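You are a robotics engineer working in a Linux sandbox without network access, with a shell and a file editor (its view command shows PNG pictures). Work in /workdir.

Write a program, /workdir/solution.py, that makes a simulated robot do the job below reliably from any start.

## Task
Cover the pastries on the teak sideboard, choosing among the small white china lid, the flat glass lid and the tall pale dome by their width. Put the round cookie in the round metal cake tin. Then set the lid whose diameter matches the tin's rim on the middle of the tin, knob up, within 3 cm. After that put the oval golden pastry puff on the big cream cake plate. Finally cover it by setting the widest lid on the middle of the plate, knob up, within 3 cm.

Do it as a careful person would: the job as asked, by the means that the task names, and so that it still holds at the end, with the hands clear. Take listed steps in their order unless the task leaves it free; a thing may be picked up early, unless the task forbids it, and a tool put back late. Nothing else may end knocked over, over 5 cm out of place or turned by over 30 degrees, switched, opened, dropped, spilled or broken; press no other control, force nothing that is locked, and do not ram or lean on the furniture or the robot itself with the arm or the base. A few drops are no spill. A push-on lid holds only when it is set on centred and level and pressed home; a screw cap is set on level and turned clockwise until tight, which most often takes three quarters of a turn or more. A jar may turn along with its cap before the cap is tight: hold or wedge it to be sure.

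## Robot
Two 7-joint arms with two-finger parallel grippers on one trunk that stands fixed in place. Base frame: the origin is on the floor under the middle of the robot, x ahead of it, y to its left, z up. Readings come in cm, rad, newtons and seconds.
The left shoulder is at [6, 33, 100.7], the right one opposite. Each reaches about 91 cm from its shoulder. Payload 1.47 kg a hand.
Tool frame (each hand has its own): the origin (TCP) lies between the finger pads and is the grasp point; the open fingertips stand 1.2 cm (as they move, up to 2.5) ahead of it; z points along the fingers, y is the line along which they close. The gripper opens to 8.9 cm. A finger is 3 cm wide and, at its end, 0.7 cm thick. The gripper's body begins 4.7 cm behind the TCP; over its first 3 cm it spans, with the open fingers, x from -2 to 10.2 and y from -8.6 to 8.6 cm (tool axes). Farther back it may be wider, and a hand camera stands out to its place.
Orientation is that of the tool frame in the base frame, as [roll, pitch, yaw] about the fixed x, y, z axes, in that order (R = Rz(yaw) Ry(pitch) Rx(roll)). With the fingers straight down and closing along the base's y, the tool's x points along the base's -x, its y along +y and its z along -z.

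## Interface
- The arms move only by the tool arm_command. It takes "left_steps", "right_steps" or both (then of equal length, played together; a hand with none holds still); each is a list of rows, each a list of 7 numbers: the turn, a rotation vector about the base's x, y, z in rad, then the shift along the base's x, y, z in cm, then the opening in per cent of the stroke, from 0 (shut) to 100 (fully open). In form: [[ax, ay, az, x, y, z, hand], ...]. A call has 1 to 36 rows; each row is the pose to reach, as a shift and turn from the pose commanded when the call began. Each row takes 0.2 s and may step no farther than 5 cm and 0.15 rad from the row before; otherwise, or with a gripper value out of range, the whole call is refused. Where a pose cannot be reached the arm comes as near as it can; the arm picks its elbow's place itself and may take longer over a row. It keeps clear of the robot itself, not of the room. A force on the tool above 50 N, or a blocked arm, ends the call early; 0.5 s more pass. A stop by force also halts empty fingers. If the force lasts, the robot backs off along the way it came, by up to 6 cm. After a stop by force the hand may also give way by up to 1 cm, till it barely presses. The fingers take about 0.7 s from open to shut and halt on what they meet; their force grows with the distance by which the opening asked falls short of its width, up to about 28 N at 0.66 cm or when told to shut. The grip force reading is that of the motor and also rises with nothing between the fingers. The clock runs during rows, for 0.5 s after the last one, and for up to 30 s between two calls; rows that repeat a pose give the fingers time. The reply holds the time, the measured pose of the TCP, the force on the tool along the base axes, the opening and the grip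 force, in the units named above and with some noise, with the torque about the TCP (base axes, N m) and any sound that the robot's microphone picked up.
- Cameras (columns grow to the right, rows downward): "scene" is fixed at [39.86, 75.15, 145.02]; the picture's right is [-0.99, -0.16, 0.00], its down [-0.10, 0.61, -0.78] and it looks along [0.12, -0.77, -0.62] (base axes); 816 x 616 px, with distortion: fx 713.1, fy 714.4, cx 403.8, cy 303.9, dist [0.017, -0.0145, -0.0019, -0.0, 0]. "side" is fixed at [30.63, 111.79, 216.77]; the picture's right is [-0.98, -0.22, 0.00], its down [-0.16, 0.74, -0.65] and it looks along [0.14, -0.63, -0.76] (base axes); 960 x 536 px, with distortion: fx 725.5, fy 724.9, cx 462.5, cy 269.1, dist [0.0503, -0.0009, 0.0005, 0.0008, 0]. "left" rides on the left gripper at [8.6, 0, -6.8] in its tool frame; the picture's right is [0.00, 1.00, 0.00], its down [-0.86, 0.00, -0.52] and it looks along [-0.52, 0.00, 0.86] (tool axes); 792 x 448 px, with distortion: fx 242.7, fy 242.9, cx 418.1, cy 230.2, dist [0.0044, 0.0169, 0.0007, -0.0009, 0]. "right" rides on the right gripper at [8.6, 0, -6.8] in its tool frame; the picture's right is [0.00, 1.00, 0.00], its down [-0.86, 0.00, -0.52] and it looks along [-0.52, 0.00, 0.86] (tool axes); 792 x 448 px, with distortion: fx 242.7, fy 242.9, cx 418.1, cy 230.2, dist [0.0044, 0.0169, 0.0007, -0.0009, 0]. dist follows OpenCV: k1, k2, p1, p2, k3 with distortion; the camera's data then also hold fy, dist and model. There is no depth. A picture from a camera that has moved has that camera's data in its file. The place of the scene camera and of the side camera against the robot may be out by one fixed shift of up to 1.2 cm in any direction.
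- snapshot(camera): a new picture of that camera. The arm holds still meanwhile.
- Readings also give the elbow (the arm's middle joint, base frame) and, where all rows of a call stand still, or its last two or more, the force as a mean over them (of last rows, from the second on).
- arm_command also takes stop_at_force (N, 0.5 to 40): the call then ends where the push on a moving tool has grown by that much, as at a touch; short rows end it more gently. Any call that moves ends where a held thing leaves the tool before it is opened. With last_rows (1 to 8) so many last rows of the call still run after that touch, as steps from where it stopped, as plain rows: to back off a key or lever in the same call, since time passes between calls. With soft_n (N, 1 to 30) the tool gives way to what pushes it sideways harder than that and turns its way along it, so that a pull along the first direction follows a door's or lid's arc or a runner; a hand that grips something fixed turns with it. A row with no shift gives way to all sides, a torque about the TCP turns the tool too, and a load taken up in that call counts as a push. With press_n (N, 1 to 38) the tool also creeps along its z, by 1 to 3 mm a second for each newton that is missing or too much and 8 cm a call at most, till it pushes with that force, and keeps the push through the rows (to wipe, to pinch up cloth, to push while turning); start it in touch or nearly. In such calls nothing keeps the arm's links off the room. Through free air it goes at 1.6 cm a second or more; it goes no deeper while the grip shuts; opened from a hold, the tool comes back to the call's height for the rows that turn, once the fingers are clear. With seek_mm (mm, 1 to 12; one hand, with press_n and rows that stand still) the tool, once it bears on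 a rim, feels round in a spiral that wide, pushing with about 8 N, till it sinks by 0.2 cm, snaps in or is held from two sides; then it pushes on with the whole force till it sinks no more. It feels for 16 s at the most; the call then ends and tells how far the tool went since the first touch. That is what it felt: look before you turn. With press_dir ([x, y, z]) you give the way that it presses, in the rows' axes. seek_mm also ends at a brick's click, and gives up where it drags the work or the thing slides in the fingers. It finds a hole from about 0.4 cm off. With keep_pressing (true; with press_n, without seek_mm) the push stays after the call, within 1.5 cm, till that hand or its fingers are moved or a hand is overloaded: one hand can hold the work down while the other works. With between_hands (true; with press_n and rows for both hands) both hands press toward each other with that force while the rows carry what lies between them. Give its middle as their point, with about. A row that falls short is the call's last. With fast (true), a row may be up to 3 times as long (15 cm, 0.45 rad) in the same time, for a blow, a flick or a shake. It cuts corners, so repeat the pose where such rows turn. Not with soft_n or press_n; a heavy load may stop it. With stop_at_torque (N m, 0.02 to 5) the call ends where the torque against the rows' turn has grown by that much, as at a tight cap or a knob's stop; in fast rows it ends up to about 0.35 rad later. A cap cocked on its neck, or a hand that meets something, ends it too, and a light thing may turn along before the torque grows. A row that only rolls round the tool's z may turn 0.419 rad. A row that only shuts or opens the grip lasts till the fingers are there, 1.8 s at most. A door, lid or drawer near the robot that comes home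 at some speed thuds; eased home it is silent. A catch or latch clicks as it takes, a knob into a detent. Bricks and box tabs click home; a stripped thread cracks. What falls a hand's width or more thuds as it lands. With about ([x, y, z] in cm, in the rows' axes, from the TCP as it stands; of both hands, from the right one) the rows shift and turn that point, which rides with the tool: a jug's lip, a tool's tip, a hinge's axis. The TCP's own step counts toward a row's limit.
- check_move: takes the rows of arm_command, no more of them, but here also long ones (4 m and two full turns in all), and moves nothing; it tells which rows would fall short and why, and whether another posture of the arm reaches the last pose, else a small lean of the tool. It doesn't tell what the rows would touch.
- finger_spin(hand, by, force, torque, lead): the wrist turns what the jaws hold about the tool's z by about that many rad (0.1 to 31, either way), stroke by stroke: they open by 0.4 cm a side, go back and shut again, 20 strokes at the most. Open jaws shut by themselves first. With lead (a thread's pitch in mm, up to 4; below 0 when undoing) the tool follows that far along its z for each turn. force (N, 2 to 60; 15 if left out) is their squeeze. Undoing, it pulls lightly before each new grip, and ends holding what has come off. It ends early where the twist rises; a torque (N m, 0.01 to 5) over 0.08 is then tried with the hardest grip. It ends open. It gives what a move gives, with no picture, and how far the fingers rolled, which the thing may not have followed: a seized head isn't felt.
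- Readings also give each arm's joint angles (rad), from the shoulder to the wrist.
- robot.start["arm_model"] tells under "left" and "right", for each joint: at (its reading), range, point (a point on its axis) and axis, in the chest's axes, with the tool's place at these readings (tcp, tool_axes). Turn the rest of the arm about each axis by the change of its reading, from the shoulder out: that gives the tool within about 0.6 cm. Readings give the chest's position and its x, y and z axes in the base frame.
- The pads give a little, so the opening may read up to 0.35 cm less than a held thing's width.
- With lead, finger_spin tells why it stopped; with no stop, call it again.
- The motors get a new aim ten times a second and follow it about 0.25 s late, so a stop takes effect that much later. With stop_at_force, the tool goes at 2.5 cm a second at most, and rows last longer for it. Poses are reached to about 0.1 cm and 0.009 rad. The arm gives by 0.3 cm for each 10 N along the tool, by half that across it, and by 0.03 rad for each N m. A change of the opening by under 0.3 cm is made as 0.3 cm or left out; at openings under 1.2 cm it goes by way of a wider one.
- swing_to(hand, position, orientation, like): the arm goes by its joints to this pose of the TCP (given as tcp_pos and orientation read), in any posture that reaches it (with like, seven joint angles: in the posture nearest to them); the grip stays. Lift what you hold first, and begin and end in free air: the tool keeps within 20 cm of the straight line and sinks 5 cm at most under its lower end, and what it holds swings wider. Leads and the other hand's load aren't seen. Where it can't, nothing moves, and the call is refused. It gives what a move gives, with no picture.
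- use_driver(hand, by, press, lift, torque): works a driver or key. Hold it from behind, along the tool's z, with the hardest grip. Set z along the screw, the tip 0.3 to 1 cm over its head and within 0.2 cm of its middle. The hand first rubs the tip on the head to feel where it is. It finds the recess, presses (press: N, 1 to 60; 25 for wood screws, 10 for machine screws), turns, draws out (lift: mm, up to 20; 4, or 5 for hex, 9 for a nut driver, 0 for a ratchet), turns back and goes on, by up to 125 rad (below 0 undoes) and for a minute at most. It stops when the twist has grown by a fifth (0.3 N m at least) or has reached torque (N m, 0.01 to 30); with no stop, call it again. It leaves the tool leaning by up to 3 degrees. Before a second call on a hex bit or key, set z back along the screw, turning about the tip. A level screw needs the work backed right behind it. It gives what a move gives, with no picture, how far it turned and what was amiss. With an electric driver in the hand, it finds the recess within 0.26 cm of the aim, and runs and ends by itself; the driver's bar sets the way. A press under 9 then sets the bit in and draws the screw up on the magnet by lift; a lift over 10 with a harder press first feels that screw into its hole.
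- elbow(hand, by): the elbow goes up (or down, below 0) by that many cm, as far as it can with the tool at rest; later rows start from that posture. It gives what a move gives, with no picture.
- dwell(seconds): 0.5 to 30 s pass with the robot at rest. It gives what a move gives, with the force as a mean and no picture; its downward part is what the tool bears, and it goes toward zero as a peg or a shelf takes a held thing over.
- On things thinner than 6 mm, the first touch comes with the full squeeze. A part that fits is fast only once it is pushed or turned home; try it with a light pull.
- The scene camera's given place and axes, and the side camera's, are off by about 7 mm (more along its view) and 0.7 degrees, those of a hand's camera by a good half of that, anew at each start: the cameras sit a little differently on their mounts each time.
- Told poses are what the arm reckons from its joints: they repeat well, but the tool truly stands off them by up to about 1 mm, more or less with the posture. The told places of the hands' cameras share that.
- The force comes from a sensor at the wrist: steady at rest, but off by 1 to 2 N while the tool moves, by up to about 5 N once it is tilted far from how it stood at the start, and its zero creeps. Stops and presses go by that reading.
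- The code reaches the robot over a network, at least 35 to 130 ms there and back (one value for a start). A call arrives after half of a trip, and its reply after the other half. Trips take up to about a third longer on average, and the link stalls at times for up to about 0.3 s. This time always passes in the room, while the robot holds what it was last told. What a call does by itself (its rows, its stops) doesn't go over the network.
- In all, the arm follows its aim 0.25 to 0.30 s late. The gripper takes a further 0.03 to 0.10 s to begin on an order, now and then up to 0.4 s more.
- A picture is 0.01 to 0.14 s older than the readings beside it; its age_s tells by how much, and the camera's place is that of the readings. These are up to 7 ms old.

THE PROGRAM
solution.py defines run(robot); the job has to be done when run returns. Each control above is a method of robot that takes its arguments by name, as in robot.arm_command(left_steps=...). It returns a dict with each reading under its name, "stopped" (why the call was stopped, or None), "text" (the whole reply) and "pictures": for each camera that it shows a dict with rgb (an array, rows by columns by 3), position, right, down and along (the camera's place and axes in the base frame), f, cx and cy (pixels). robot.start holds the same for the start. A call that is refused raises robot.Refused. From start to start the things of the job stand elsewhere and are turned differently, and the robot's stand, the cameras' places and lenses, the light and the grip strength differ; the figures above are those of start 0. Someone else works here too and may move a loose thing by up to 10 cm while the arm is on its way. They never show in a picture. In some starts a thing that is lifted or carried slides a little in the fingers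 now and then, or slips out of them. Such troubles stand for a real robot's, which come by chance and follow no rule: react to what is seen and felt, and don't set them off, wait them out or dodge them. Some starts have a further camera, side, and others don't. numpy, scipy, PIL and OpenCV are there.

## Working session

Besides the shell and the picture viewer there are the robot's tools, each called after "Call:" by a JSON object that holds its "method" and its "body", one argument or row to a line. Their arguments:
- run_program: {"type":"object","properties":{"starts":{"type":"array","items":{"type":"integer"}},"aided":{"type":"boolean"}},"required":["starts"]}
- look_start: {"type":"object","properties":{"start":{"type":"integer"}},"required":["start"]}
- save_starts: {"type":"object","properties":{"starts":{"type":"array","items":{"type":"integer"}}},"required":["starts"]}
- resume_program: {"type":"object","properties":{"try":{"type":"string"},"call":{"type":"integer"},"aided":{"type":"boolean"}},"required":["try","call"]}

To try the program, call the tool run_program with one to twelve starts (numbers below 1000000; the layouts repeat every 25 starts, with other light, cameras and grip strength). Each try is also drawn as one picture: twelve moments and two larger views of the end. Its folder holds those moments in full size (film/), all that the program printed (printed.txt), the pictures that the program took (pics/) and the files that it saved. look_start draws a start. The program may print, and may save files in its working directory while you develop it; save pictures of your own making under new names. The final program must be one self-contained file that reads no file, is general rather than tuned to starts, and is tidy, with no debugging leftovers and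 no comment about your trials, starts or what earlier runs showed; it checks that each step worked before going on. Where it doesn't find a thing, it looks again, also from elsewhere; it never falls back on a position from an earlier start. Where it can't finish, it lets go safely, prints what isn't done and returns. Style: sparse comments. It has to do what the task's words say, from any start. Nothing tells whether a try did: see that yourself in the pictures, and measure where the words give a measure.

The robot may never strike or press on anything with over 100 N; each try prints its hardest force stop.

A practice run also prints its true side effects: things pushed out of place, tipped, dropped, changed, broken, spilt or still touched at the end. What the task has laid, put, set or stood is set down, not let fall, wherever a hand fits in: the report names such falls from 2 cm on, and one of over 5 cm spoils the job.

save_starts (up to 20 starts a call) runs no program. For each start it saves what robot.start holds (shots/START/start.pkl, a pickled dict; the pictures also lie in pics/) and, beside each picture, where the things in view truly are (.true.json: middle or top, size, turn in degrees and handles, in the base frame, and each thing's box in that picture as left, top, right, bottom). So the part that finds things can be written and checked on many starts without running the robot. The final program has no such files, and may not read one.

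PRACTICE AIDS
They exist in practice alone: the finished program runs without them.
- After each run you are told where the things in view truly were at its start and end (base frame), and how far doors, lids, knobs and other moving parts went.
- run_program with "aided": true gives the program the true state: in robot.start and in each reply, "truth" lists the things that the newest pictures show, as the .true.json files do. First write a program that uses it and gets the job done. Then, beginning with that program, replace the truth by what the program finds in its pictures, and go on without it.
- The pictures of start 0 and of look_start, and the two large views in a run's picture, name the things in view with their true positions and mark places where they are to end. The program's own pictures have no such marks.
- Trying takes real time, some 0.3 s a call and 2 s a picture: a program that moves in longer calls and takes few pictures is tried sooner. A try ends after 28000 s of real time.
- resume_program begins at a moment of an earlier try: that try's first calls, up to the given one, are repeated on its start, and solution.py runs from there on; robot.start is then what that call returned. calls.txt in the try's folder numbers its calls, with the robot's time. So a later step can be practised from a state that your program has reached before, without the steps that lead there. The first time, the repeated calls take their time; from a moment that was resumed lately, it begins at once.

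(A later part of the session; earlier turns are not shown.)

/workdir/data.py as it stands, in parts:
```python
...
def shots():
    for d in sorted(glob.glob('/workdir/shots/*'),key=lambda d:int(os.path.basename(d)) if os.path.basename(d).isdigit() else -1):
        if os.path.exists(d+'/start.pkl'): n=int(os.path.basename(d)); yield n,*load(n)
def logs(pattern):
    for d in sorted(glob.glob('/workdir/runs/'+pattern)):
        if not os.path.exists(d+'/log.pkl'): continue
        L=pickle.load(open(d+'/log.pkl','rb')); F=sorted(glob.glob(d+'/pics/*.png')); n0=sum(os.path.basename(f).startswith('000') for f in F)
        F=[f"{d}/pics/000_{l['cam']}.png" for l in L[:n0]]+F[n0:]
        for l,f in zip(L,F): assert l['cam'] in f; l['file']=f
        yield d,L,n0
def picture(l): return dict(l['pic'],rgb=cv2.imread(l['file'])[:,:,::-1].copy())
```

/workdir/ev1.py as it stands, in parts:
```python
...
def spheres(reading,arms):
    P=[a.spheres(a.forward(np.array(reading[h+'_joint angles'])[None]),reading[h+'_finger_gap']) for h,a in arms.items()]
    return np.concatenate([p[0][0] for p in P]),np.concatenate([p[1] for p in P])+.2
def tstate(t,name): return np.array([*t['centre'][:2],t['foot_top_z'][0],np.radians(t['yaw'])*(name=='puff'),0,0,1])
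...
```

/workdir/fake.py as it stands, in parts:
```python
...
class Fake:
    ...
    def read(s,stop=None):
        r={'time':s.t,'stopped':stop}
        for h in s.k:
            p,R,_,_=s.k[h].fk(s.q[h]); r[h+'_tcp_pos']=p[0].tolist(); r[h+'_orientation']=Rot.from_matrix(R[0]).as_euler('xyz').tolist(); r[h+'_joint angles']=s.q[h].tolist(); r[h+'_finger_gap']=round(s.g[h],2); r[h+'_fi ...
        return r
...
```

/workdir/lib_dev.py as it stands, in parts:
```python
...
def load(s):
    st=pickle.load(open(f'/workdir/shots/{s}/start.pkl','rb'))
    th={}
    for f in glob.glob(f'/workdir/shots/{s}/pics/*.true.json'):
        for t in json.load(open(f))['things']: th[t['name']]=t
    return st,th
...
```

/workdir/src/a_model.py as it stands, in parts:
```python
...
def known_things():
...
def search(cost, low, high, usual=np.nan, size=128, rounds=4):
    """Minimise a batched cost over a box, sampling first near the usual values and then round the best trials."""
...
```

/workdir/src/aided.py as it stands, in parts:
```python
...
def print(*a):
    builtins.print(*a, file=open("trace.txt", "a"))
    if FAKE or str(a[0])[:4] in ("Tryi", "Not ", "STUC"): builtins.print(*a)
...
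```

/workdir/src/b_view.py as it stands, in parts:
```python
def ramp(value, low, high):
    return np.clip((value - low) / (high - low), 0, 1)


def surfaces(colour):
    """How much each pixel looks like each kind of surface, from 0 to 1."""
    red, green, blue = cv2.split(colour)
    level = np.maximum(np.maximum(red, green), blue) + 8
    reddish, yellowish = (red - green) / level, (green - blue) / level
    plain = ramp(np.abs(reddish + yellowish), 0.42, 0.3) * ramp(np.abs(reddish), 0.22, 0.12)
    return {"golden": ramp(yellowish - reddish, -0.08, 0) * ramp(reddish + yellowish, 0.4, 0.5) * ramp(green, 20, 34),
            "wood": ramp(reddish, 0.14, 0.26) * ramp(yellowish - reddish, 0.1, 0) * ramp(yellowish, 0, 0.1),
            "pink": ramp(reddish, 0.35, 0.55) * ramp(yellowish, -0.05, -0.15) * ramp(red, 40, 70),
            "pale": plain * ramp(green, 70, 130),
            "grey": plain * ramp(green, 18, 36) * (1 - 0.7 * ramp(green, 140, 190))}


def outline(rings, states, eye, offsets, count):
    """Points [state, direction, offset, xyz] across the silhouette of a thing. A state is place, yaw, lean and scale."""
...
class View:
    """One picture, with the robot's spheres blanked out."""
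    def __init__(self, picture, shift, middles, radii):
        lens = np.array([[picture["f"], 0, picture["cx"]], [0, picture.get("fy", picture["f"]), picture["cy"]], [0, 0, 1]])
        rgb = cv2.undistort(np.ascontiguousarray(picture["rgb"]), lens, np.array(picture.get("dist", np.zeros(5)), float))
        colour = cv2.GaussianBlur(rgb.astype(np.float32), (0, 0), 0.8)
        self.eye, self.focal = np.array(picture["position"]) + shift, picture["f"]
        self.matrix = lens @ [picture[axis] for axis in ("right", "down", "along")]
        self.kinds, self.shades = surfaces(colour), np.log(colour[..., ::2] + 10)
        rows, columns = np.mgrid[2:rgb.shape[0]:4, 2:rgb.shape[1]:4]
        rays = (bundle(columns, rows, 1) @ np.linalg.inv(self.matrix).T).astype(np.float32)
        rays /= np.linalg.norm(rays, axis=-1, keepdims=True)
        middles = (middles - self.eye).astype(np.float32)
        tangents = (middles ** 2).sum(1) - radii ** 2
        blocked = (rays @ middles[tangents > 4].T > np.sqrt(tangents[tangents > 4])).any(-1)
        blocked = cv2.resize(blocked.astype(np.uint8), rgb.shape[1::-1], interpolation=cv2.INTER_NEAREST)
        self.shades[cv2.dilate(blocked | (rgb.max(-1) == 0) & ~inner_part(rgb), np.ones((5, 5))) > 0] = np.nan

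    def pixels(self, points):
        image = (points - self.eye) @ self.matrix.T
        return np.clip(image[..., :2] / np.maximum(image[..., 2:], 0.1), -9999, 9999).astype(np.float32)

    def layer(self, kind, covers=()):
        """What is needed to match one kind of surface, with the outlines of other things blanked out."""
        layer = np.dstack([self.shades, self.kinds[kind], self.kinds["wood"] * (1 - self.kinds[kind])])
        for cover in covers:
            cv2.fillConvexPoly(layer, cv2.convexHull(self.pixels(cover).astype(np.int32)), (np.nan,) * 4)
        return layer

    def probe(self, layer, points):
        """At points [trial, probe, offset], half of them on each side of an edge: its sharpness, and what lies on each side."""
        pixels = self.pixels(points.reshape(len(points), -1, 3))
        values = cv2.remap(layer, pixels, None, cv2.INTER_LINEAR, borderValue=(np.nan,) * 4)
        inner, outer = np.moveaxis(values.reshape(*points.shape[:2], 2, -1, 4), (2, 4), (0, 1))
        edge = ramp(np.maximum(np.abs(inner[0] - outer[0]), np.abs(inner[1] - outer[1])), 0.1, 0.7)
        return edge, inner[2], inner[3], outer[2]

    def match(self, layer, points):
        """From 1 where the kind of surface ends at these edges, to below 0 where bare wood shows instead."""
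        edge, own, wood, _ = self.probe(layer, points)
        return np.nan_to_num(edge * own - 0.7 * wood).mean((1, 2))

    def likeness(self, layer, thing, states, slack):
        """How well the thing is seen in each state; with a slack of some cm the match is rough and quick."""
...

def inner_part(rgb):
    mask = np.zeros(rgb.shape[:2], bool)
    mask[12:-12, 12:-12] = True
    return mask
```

```bash
cd /workdir; cat > ev2.py <<'E'
from ev1 import *
arms={h:Arm(st0,h) for h in HANDS}; R={}; crops=[]
def draw(im,v,th,s,col):
    for p in v.pixels(outline(th.rings,s[None],v.eye,np.zeros(1),48))[0,:,0]: cv2.circle(im,(int(p[0]*16),int(p[1]*16)),16,col,-1,cv2.LINE_AA,4)
def und(l):
    p=picture(l); from lib_dev import Kd; return cv2.undistort(p['rgb'],*Kd(p))[:,:,::-1].copy()
if __name__=='__main__':
  for d,L,n0 in logs('00[79]_*'):
    for i in [k for k in range(n0) if L[k]['cam'] in('scene','side')]+[n0]:
        l=L[i]; v=View(picture(l),0,*spheres(l['reading'],arms)); im=und(l)
        for th in known_things():
            t=l['truth'].get(TRUE[th.name])
            if not t: continue
            s=tstate(t,th.name); lay=v.layer(th.colour); r=np.array([2,2,0,.3*(th.name=='puff'),0,0,.15])
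            b,c=search(lambda S:-v.likeness(lay,th,S,0),s-r,s+r,size=96,rounds=6); R.setdefault((th.name,l['cam'] in HANDS),[]).append([-c,b[6],*(b-s)[:2]])
            draw(im,v,th,s,(0,255,0)); draw(im,v,th,b,(0,0,255))
        if i==n0 and d[-11:] in('009_start44','009_start48'): crops.append(im[:300,:])
  for k,A in sorted(R.items()): A=np.array(A); A=A[A[:,0]>.3]; print(k,len(A),'score',np.percentile(A[:,0],[0,50]),'scale %.3f±%.3f'%(A[:,1].mean(),A[:,1].std()),'err',A[:,2:].mean(0),A[:,2:].std(0))
  cv2.imwrite('m.png',cv2.resize(np.vstack(crops),None,fx=1.6,fy=1.6))
E
python ev2.py
```

```text
('china lid', False) 22 score [0.52 0.99] scale 0.998±0.013 err [0.03 0.04] [0.77 0.87]
('china lid', True) 12 score [1. 1.] scale 1.036±0.011 err [-0.21  0.54] [0.25 0.51]
('cookie', False) 28 score [0.38 0.82] scale 0.956±0.082 err [-0.1  -0.16] [0.68 1.06]
('cookie', True) 14 score [0.95 0.99] scale 1.020±0.023 err [-0.32  0.14] [0.36 0.33]
('dome', False) 28 score [0.39 0.78] scale 1.028±0.014 err [ 0.08 -0.15] [0.77 1.1 ]
('dome', True) 14 score [0.59 0.66] scale 1.058±0.014 err [ 0.14 -0.43] [0.34 0.39]
('glass lid', False) 28 score [0.54 0.73] scale 1.028±0.017 err [0.03 0.01] [0.73 1.08]
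('glass lid', True) 14 score [0.72 0.78] scale 1.065±0.008 err [0.13 0.18] [0.38 0.34]
('plate', False) 28 score [0.56 0.98] scale 1.062±0.011 err [0.05 0.12] [0.73 0.96]
('plate', True) 14 score [0.95 0.99] scale 1.075±0.011 err [0.02 0.33] [0.46 0.41]
('puff', False) 27 score [0.71 0.95] scale 1.090±0.094 err [-0.11 -0.19] [0.62 1.07]
('puff', True) 14 score [0.84 0.95] scale 1.145±0.009 err [-0.25 -0.29] [0.32 0.41]
('tin', False) 28 score [0.42 0.75] scale 1.021±0.012 err [0.02 0.19] [0.68 1.1 ]
('tin', True) 14 score [0.47 0.77] scale 1.017±0.059 err [0.16 0.18] [0.7  0.46]
```

View /workdir/m.png

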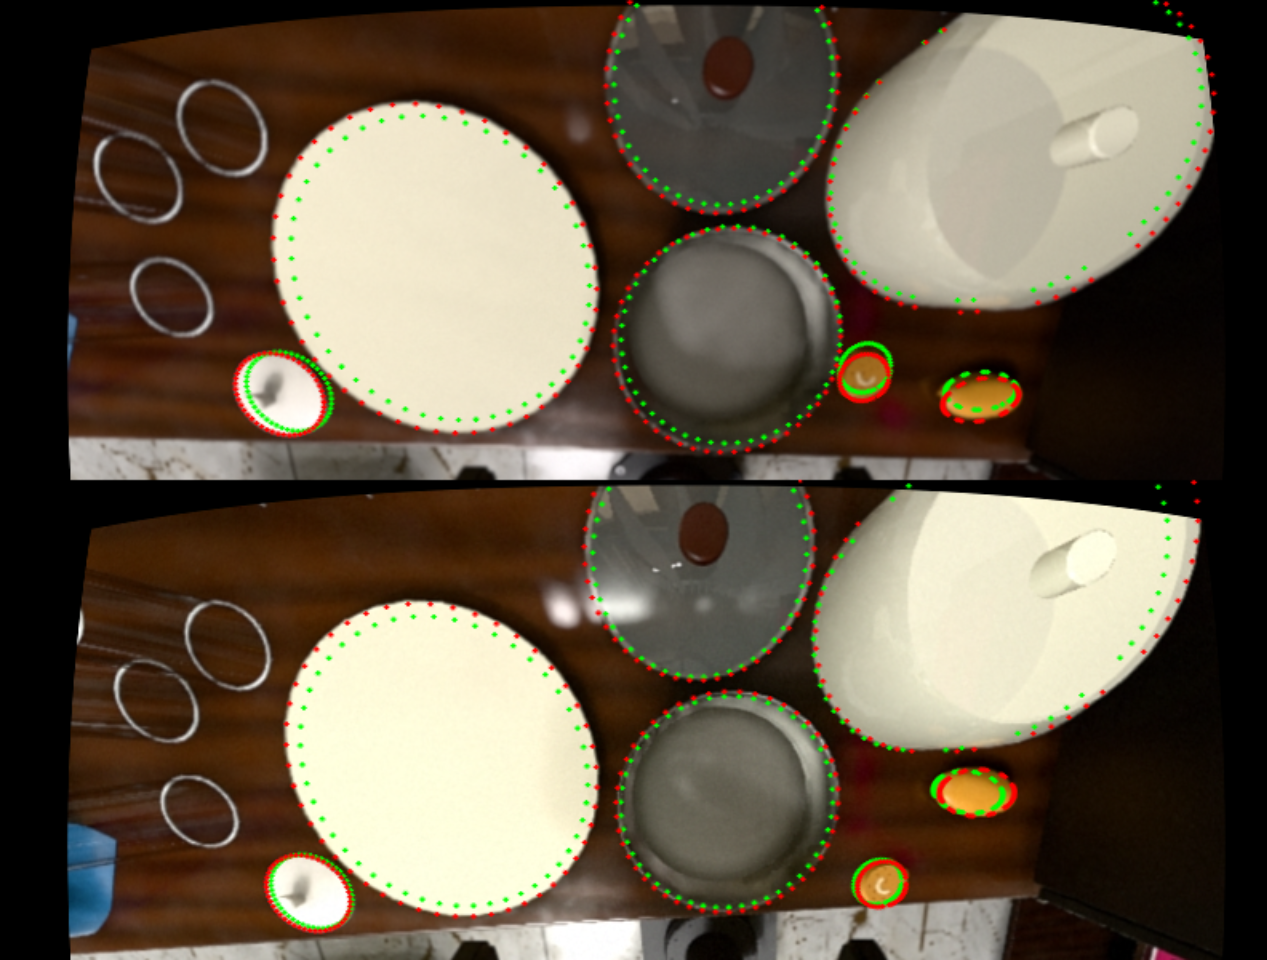

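```bash
cd /workdir; python - <<'E'
s=open('src/b_view.py').read()
s=s.replace('''        rgb = cv2.undistort(np.ascontiguousarray(picture["rgb"]), lens, np.array(picture.get("dist", np.zeros(5)), float))
        colour = cv2.GaussianBlur(rgb.astype(np.float32), (0, 0), 0.8)
''','''        rgb, dist = np.array(picture["rgb"], np.float32), np.array(picture.get("dist", np.zeros(5)), float)
        straight = cv2.initUndistortRectifyMap(lens, dist, None, lens, rgb.shape[1::-1], cv2.CV_32FC1)
        colour = cv2.remap(cv2.GaussianBlur(rgb, (0, 0), 0.7), *straight, cv2.INTER_LINEAR, borderValue=(np.nan,) * 3)
''')
s=s.replace("surfaces(colour), np.log(colour[..., ::2] + 10)","surfaces(colour), colour[..., ::2] + 10")
s=s.replace("cv2.dilate(blocked | (rgb.max(-1) == 0) & ~inner_part(rgb), np.ones((5, 5))) > 0","blocked > 0")
s=s[:s.index('\n\ndef inner_part')]
s=s.replace('''        edge = ramp(np.maximum(np.abs(inner[0] - outer[0]), np.abs(inner[1] - outer[1])), 0.1, 0.7)
''','''        level = np.maximum(inner[:2], outer[:2])
        edge = ramp((np.abs(inner[:2] - outer[:2]) / np.maximum(level[..., :1], level[..., -1:])).max(0), 0.1, 0.6)
''')
open('src/b_view.py','w').write(s)
E
cat > ba1.py <<'E'
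from ev2 import *
obs=[]
for d,L,n0 in logs('00[79]_*'):
    last={}
    for i,l in enumerate(L):
        if l['cam'] in('scene','side') and i>n0+1: continue
        if l['cam'] in HANDS and i<n0: continue
        if np.allclose(last.get(l['cam'],0),l['pic']['position'],atol=.5): continue
        last[l['cam']]=l['pic']['position']
        v=View(picture(l),0,*spheres(l['reading'],arms)); tr={t['name']:t for t in l['truth'].values()}
        for th in known_things():
            t=tr.get(TRUE[th.name])
            if not t or t.get('tilt',0)>1 or th.name==l['held'] or t['foot_top_z'][0]>83.2 and th.name!='glass lid': continue
            if th.name=='tin' and tr[TRUE['glass lid']]['centre'][2]>86 or th.name=='plate' and tr[TRUE['dome']]['centre'][2]>90: continue
            s=tstate(t,th.name); q=(s[:3]-v.eye)@v.matrix.T
            if q[2]<5 or not(0<q[0]/q[2]<800 and -30<q[1]/q[2]<600) or l['cam'] in HANDS and np.linalg.norm(s[:3]-v.eye)>60: continue
            lay=v.layer(th.colour); r=np.array([2,2,0,.3*(th.name=='puff'),0,0,.12])*([.6,.6,1,1,1,1,1] if l['cam'] in HANDS else 1); s0=s+[0,0,0,0,0,0,.04]
            b,c=search(lambda S:-v.likeness(lay,th,S,0),s0-r,s0+r,size=64)
            if -c<.4: continue
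            w=max(.45,4*np.linalg.norm(s[:3]-v.eye)/v.focal); off=np.linspace(-w,w,25)
            P=outline(th.rings,b[None],v.eye,off,48)[0]; px=v.pixels(P); val=cv2.remap(lay,px,None,cv2.INTER_LINEAR,borderValue=(np.nan,)*4)
            ch=val[...,0 if th.colour=='golden' else 1]; out=[]
            for k in range(48):
                if np.isnan(val[k]).any() or val[k,:3,2].mean()<.6 or ch[k,:8].min()<1.5*ch[k,-4:].mean() or val[k,-4:,2].mean()>.5 and th.colour!='golden': continue
                half=(np.median(ch[k,:8])+ch[k,-4:].mean())/2; j=np.flatnonzero(ch[k]>half).max()
                if j<23: f=(ch[k,j]-half)/(ch[k,j]-ch[k,j+1]); out.append(px[k,j]*(1-f)+px[k,j+1]*f)
            if len(out)>=8:
                rays=np.c_[out,np.ones(len(out))]@np.linalg.inv(v.matrix).T
                obs.append(dict(run=int(d.split('start')[1]),d=d,i=i,cam=l['cam'],name=th.name,s=s,eye=v.eye,axes=np.array([l['pic'][k] for k in('right','down','along')]),rays=rays,score=-c))
pickle.dump(obs,open('ba.pkl','wb'))
import collections; print(collections.Counter((o['name'],o['cam'] in HANDS) for o in obs))
E
time python ba1.py
cat > ba2.py <<'E'
import pickle,numpy as np; from scipy.optimize import least_squares; from scipy.spatial.transform import Rotation as Ro; from scipy.sparse import lil_matrix
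np.set_printoptions(precision=2,suppress=True,linewidth=170)
obs=pickle.load(open('ba.pkl','rb')); cams=sorted({(o['run'],o['cam']) for o in obs})
SH={'cookie':([2.45,.3,2.0,0,0],lambda p:[(0,p[0],p[1]),(0,p[2],.9)]),
 'puff':([1.9,1.72,1.2,1.2,1.25,0,0,0],lambda p:[(0,p[0],p[4]),(1.2,p[1],p[4]),(-1.2,p[1],p[4]),(2.2,p[2],p[4]),(-2.2,p[2],p[4]),(1,p[3],2.1),(-1,p[3],2.1),(1,p[3],.4),(-1,p[3],.4),(0,.3,2.5)]),
 'tin':([8.8,6,0,0],lambda p:[(0,p[0],p[1])]),'plate':([13.6,1.7,0,0],lambda p:[(0,p[0],p[1])]),'china lid':([4.05,.4,0,0],lambda p:[(0,p[0],p[1])]),
 'glass lid':([9,.8,0,0],lambda p:[(0,p[0],p[1])]),'dome':([10.3,10.3,9.8,8.2,10.6,0,0],lambda p:[(0,p[0],0),(0,p[1],4),(0,p[2],8),(0,p[3],p[4])])}
idx={};x0=[]
for k,(p,_) in SH.items(): idx[k]=np.arange(len(x0),len(x0)+len(p)); x0+=p
n=len(x0); x0=np.r_[x0,np.zeros(6*len(cams))]; phi=np.arange(96)*2*np.pi/96; N=np.c_[np.cos(phi),np.sin(phi)]
def res(x,o):
    p=x[idx[o['name']]]; R=np.array(SH[o['name']][1](p)); c=x[n+6*cams.index((o['run'],o['cam'])):][:6]
    eye=o['eye']+c[:3]@o['axes']; rays=Ro.from_rotvec(np.radians(c[3:])@o['axes']).apply(o['rays']); T=Ro.from_euler('z',-o['s'][3]-(p[-3] if o['name']=='puff' else 0))
    eye=T.apply(eye-o['s'][:3])-[*p[-2:],0]; rays=T.apply(rays); z0=R[:,2].mean(); P=eye+rays*((z0-eye[2])/rays[:,2:]); k=(eye[2]-z0)/np.maximum(eye[2]-R[:,2],.5)
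    h=((eye[:2]+(np.c_[R[:,0],0*k]-eye[:2])*k[:,None])@N.T+(R[:,1]*k)[:,None]).max(0)
    return (P[:,:2]@N.T-h).max(1)/(.1+.002*np.linalg.norm(eye))/np.sqrt(len(rays)/8)
sig=np.concatenate([[.3]*3+[.3]*3 if c[1] in('left','right') else [.7]*3+[.5]*3 for c in cams])
def f(x): return np.concatenate([res(x,o) for o in obs]+[(x[:n]-x0[:n])/1.,x[n:]/sig])
m=sum(len(o['rays']) for o in obs); S=lil_matrix((m+len(x0),len(x0))); r=0
for o in obs:
    k=len(o['rays']); S[r:r+k,idx[o['name']]]=1; j=n+6*cams.index((o['run'],o['cam'])); S[r:r+k,j:j+6]=1; r+=k
for j in range(len(x0)): S[m+j,j]=1
x=least_squares(f,x0,jac_sparsity=S,loss='soft_l1',f_scale=.5,max_nfev=25,diff_step=1e-3,x_scale=.3).x
for k in SH: print(k,x[idx[k]],'rms cm',np.mean([np.std(res(x,o))*(.1+.002*np.linalg.norm(o['eye']-o['s'][:3]))*np.sqrt(len(o['rays'])/8) for o in obs if o['name']==k]).round(2))
C=x[n:].reshape(-1,6)
for c,v in zip(cams,C):
    if c[1] in('left','right'): print(c,sum((o['run'],o['cam'])==c for o in obs),v)
H=np.array([c[1] in('left','right') for c in cams]); print('hand',C[H].mean(0),C[H].std(0),'fixed',C[~H].mean(0),C[~H].std(0))
E
time python ba2.py
```

```text
Counter({('puff', True): 107, ('glass lid', True): 73, ('cookie', True): 64, ('dome', True): 56, ('plate', True): 36, ('plate', False): 28, ('glass lid', False): 28, ('puff', False): 27, ('tin', False): 27, ('cookie', False): 26, ('dome', False): 26, ('tin', True): 26, ('china lid', True): 24, ('china lid', False): 22})
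cookie [ 2.46  0.22  2.04 -0.04  0.04] rms cm 0.11
puff [2.11 1.97 1.5  1.61 1.38 0.01 0.05 0.12] rms cm 0.12
tin [ 9.06  5.89 -0.01  0.03] rms cm 0.09
plate [13.94  1.38  0.09 -0.  ] rms cm 0.07
china lid [4.17 0.23 0.   0.06] rms cm 0.06
glass lid [ 9.33  0.34  0.08 -0.01] rms cm 0.09
dome [10.43 10.24  9.95  8.5  10.46  0.11 -0.01] rms cm 0.08
(27, 'left') 42 [-0.13  0.07 -0.24 -0.13  0.05 -0.16]
(29, 'left') 59 [ 0.52 -0.3   0.39  0.39 -0.06  0.4 ]
(29, 'right') 2 [ 0.05  0.07 -0.16 -0.08  0.1  -0.04]
(35, 'right') 50 [ 0.46  0.12  0.67 -0.38 -0.06 -0.03]
(37, 'left') 38 [ 0.42 -0.17  0.47  0.07  0.38 -0.16]
(37, 'right') 4 [-0.08  0.18 -0.34  0.3  -0.12 -0.39]
(44, 'left') 55 [ 0.02 -0.46  0.44 -0.01  0.36 -0.23]
(44, 'right') 7 [-0.19  0.92  0.17  0.26  0.65  0.17]
(46, 'left') 57 [ 0.42 -0.19 -0.11 -0.11 -0.1  -0.02]
(46, 'right') 2 [ 0.   -0.08  0.03  0.26 -0.04  0.05]
(47, 'left') 41 [-0.29  0.09  0.54  0.   -0.07  0.38]
(48, 'left') 28 [-0.02 -0.32  0.6  -0.26 -0.06  0.2 ]
(48, 'right') 1 [-0.13 -0.09  0.09  0.09 -0.23 -0.03]
hand [ 0.08 -0.01  0.2   0.03  0.06  0.01] [0.27 0.33 0.33 0.22 0.24 0.22] fixed [ 0.04 -0.13 -0.34 -0.07 -0.04  0.  ] [0.26 0.47 0.58 0.27 0.25 0.25]
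real	0m31.585s
user	0m32.276s
sys	0m0.666s

real	0m18.761s
user	0m21.583s
sys	0m0.118s
```

```bash
cd /workdir; cat > fin.py <<'E'
from ev2 import *
from scipy.spatial.transform import Rotation as Ro
ims=[]
def tool(l,h): return np.array(l['reading'][h+'_tcp_pos']),Ro.from_euler('xyz',l['reading'][h+'_orientation']).as_matrix()
for pat,sel in (('009_start44',(2,49,36)),('009_start48',(1,2,6))):
  for d,L,n0 in logs(pat):
    for i in sel:
        l=L[i]; h=l['cam']
        if h not in HANDS: h=L[i+1]['cam']; l=L[i+1]
        v=View(picture(l),0,np.zeros((1,3)),np.zeros(1)); im=und(l); im=(255*(im/255)**.5).astype(np.uint8); t,R=tool(l,h); g=l['reading'][h+'_finger_gap']; tip=M['fingertip'](g); K=2
        im=cv2.resize(im,None,fx=K,fy=K,interpolation=cv2.INTER_CUBIC)
        for s in(-1,1):
            P=np.array([(1.5,s*g/2,tip-3),(1.5,s*g/2,tip),(1.5,s*(g/2+.7),tip),(1.5,s*g/2,tip),(-1.5,s*g/2,tip),(-1.5,s*g/2,tip-3)])@R.T+t
            cv2.polylines(im,[((v.pixels(P)+.5)*K-.5).round().astype(np.int32)],False,(0,255,0),1)
        cx=int(l['pic']['cx'])*K; ims.append(im[im.shape[0]-440:,cx-390:cx+390])
cv2.imwrite('m.png',np.hstack([np.vstack(ims[:3]),np.vstack(ims[3:])]))
E
python fin.py
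```

```text
(no output)
```

View /workdir/m.png

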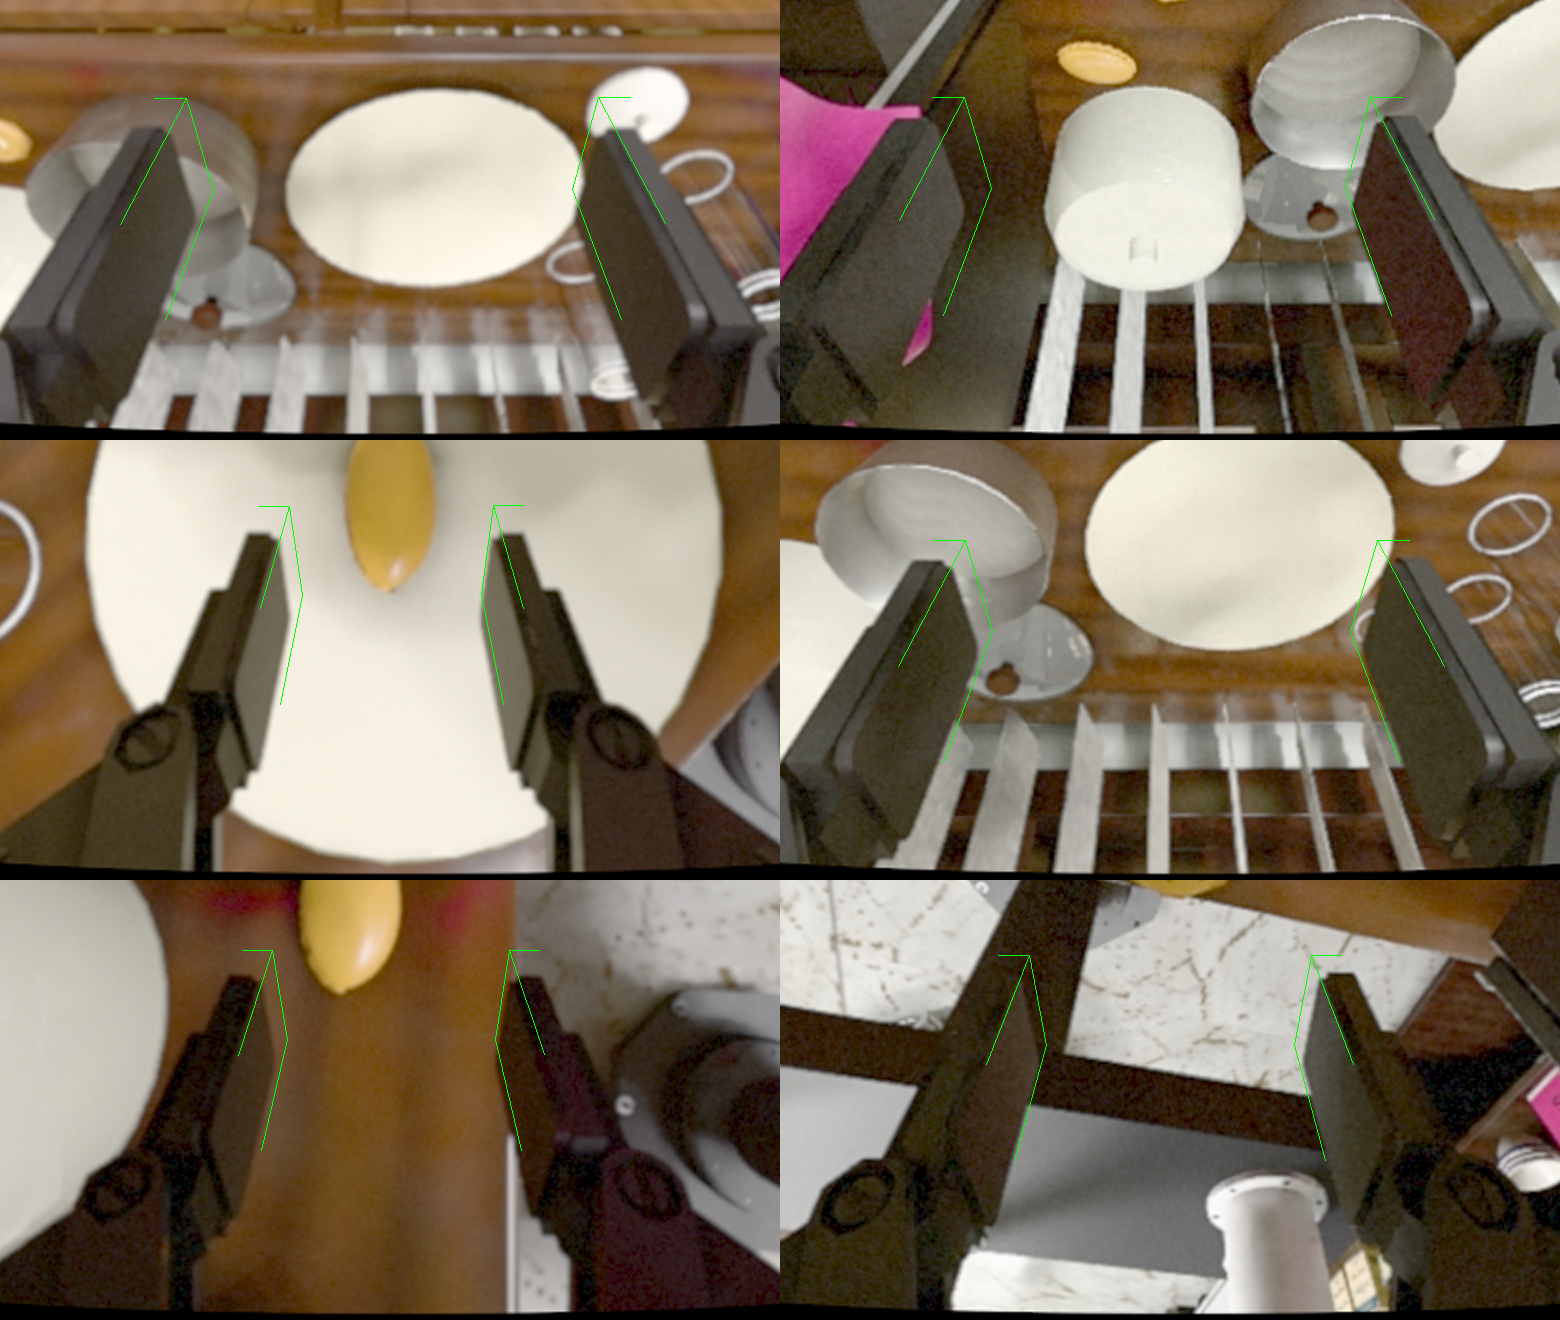

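```bash
cd /workdir; python - <<'E'
s=open('src/b_view.py').read()
s=s.replace('''            "pale": plain''','''            "black": ramp(level, 90, 50),
            "pale": plain''')
open('src/b_view.py','w').write(s)
E
cat > fin2.py <<'E'
from ev2 import *
from scipy.spatial.transform import Rotation as Ro
def tool(r,h): return np.array(r[h+'_tcp_pos']),Ro.from_euler('xyz',r[h+'_orientation']).as_matrix()
D=[]
def add(tag,pic,r,h):
    v=View(pic,0,np.zeros((1,3)),np.zeros(1)); lay=v.layer('black'); v.kinds=v.shades=None; D.append((tag,h,v,lay,*tool(r,h),r[h+'_finger_gap']))
for n,st,th in shots():
    for h in HANDS: add(n,st['pictures'][h],st,h)
ns=len(D)
for d,L,n0 in logs('009_*'):
    k=[l for l in L[n0:] if l['cam'] in HANDS and not l['held'] and l['reading'][l['cam']+'_finger_force']<2 and (len(l['things'])!=2 or 0)]
    for l in k[:10]: add(int(d.split('start')[1]),picture(l),l['reading'],l['cam'])
E=np.array([[-1.5,0,-3.2,-1.5,0,-.6,0,-1,0],[-1.1,0,-.1,1,0,-.1,0,-1,0],[1.2,.15,-.2,1.2,.55,-.2,0,0,1],[1.4,.7,-.6,1.4,.7,-1.8,0,1,0]],float)
def pts(E,g,off):
    sh=np.linspace(0,1,5)[:,None]; P=(E[:,None,:3]+sh*(E[:,None,3:6]-E[:,None,:3]))[:,:,None]+off[:,None]*E[:,None,None,6:]
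    P=P.reshape(-1,len(off),3)+[0,g/2,M['fingertip'](g)]; return np.r_[P,P*[1,-1,1]]
off=np.array([-.07,-.2,.07,.2])
def sc(x,E,S): _,h,v,lay,t,R,g=x; return v.match(lay,(pts(E,g,off)-S[:,None,None])@R.T+t)
for it in range(5):
    F=[search(lambda S:-sc(x,E,S)+.02*(S**2).sum(1),[-1.3]*3,[1.3]*3,size=192,rounds=7) for x in D]; S=np.array([f[0] for f in F]); c=-np.array([f[1] for f in F]); good=c>.45
    m=S[:ns][good[:ns]].mean(0); print(it,np.percentile(c,[0,10,50,90]),m,S[:ns][good[:ns]].std(0))
    E[:,[0,3]]-=m[0]; E[:,[2,5]]-=m[2]; S-=m*[1,0,1]
    if it==4: break
    for e in range(len(E)):
        best=[]
        for a in np.arange(-.2,.21,.04):
            for b in np.arange(-.2,.21,.04):
                if e==2 and abs(a-b)>.01: continue
                Q=E[e:e+1].copy(); Q[0,:3]+=a*Q[0,6:]; Q[0,3:6]+=b*Q[0,6:]; best.append((np.mean([sc(x,Q,s[None])[0] for x,s,g in zip(D,S,good) if g]),a,b))
        _,a,b=max(best); E[e,:3]+=a*E[e,6:]; E[e,3:6]+=b*E[e,6:]
print(E); print(np.sort(c[:ns]))
ax=np.array([[0,1,0],[-.86,0,-.52],[-.52,0,.86]])
for key in sorted({x[:2] for x in D[ns:]}):
    k=[i for i,x in enumerate(D) if x[:2]==key]; A=S[k]@ax.T; g=c[k]>.55; print(key,c[k].round(1),'cam',np.median(A[g],0),'spread',np.abs(A[g]-np.median(A[g],0)).max(0) if g.any() else '')
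E
time python fin2.py
```

```text
0 [0.36 0.55 0.71 0.87] [-0.2   0.02 -0.09] [0.34 0.24 0.42]
1 [0.37 0.61 0.8  0.93] [-0.01  0.02  0.02] [0.35 0.25 0.43]
2 [0.37 0.61 0.8  0.93] [-0.    0.02  0.01] [0.35 0.25 0.44]
3 [0.37 0.61 0.8  0.93] [ 0.    0.02 -0.  ] [0.35 0.25 0.44]
4 [0.37 0.61 0.8  0.93] [-0.    0.02  0.  ] [0.35 0.25 0.44]
[[-1.28 -0.04 -3.14 -1.28 -0.04 -0.54  0.   -1.    0.  ]
 [-0.88  0.04 -0.04  1.22  0.04 -0.04  0.   -1.    0.  ]
 [ 1.42  0.15 -0.02  1.42  0.55 -0.02  0.    0.    1.  ]
 [ 1.62  0.7  -0.54  1.62  0.7  -1.74  0.    1.    0.  ]]
[0.52 0.58 0.6  0.61 0.61 0.62 0.63 0.64 0.65 0.66 0.68 0.68 0.69 0.71 0.72 0.72 0.72 0.72 0.72 0.73 0.73 0.74 0.74 0.74 0.74 0.75 0.75 0.76 0.76 0.76 0.77
 0.79 0.79 0.8  0.8  0.8  0.8  0.81 0.81 0.82 0.82 0.82 0.83 0.83 0.83 0.83 0.83 0.83 0.84 0.84 0.84 0.84 0.85 0.85 0.86 0.86 0.89 0.9  0.9  0.94]
(29, 'left') [0.8 0.9 0.7 0.7 0.8 0.7 0.9 1.  0.9 0.9] cam [ 0.49 -0.39  0.35] spread [0.06 0.03 0.1 ]
(35, 'right') [0.7 0.8 0.7 0.6 0.6 0.8 1.  1.  0.9 1.  1. ] cam [0.4  0.34 0.57] spread [0.11 0.18 0.07]
(37, 'left') [0.9 0.7 0.7 0.5 0.8 0.9 0.9] cam [ 0.52 -0.34  0.43] spread [0.06 0.07 0.11]
(37, 'right') [0.9 0.9] cam [-0.1   0.14 -0.47] spread [0.   0.01 0.  ]
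(44, 'left') [0.7 0.9 0.6 0.7 0.4 0.9 0.9 0.9 0.5 0.6] cam [ 0.16 -0.51  0.36] spread [0.04 0.07 0.13]
(44, 'right') [0.8 0.9] cam [0.02 0.68 0.14] spread [0.05 0.07 0.01]
(46, 'left') [0.9 0.7 0.8 0.6 0.8 0.9 0.9 0.6 0.4 0.8] cam [ 0.39 -0.21 -0.19] spread [0.07 0.11 0.08]
(48, 'left') [0.9 0.6 0.7 0.6] cam [-0.   -0.23  0.61] spread [0.03 0.06 0.07]
real	0m48.132s
user	0m47.233s
sys	0m1.798s
```

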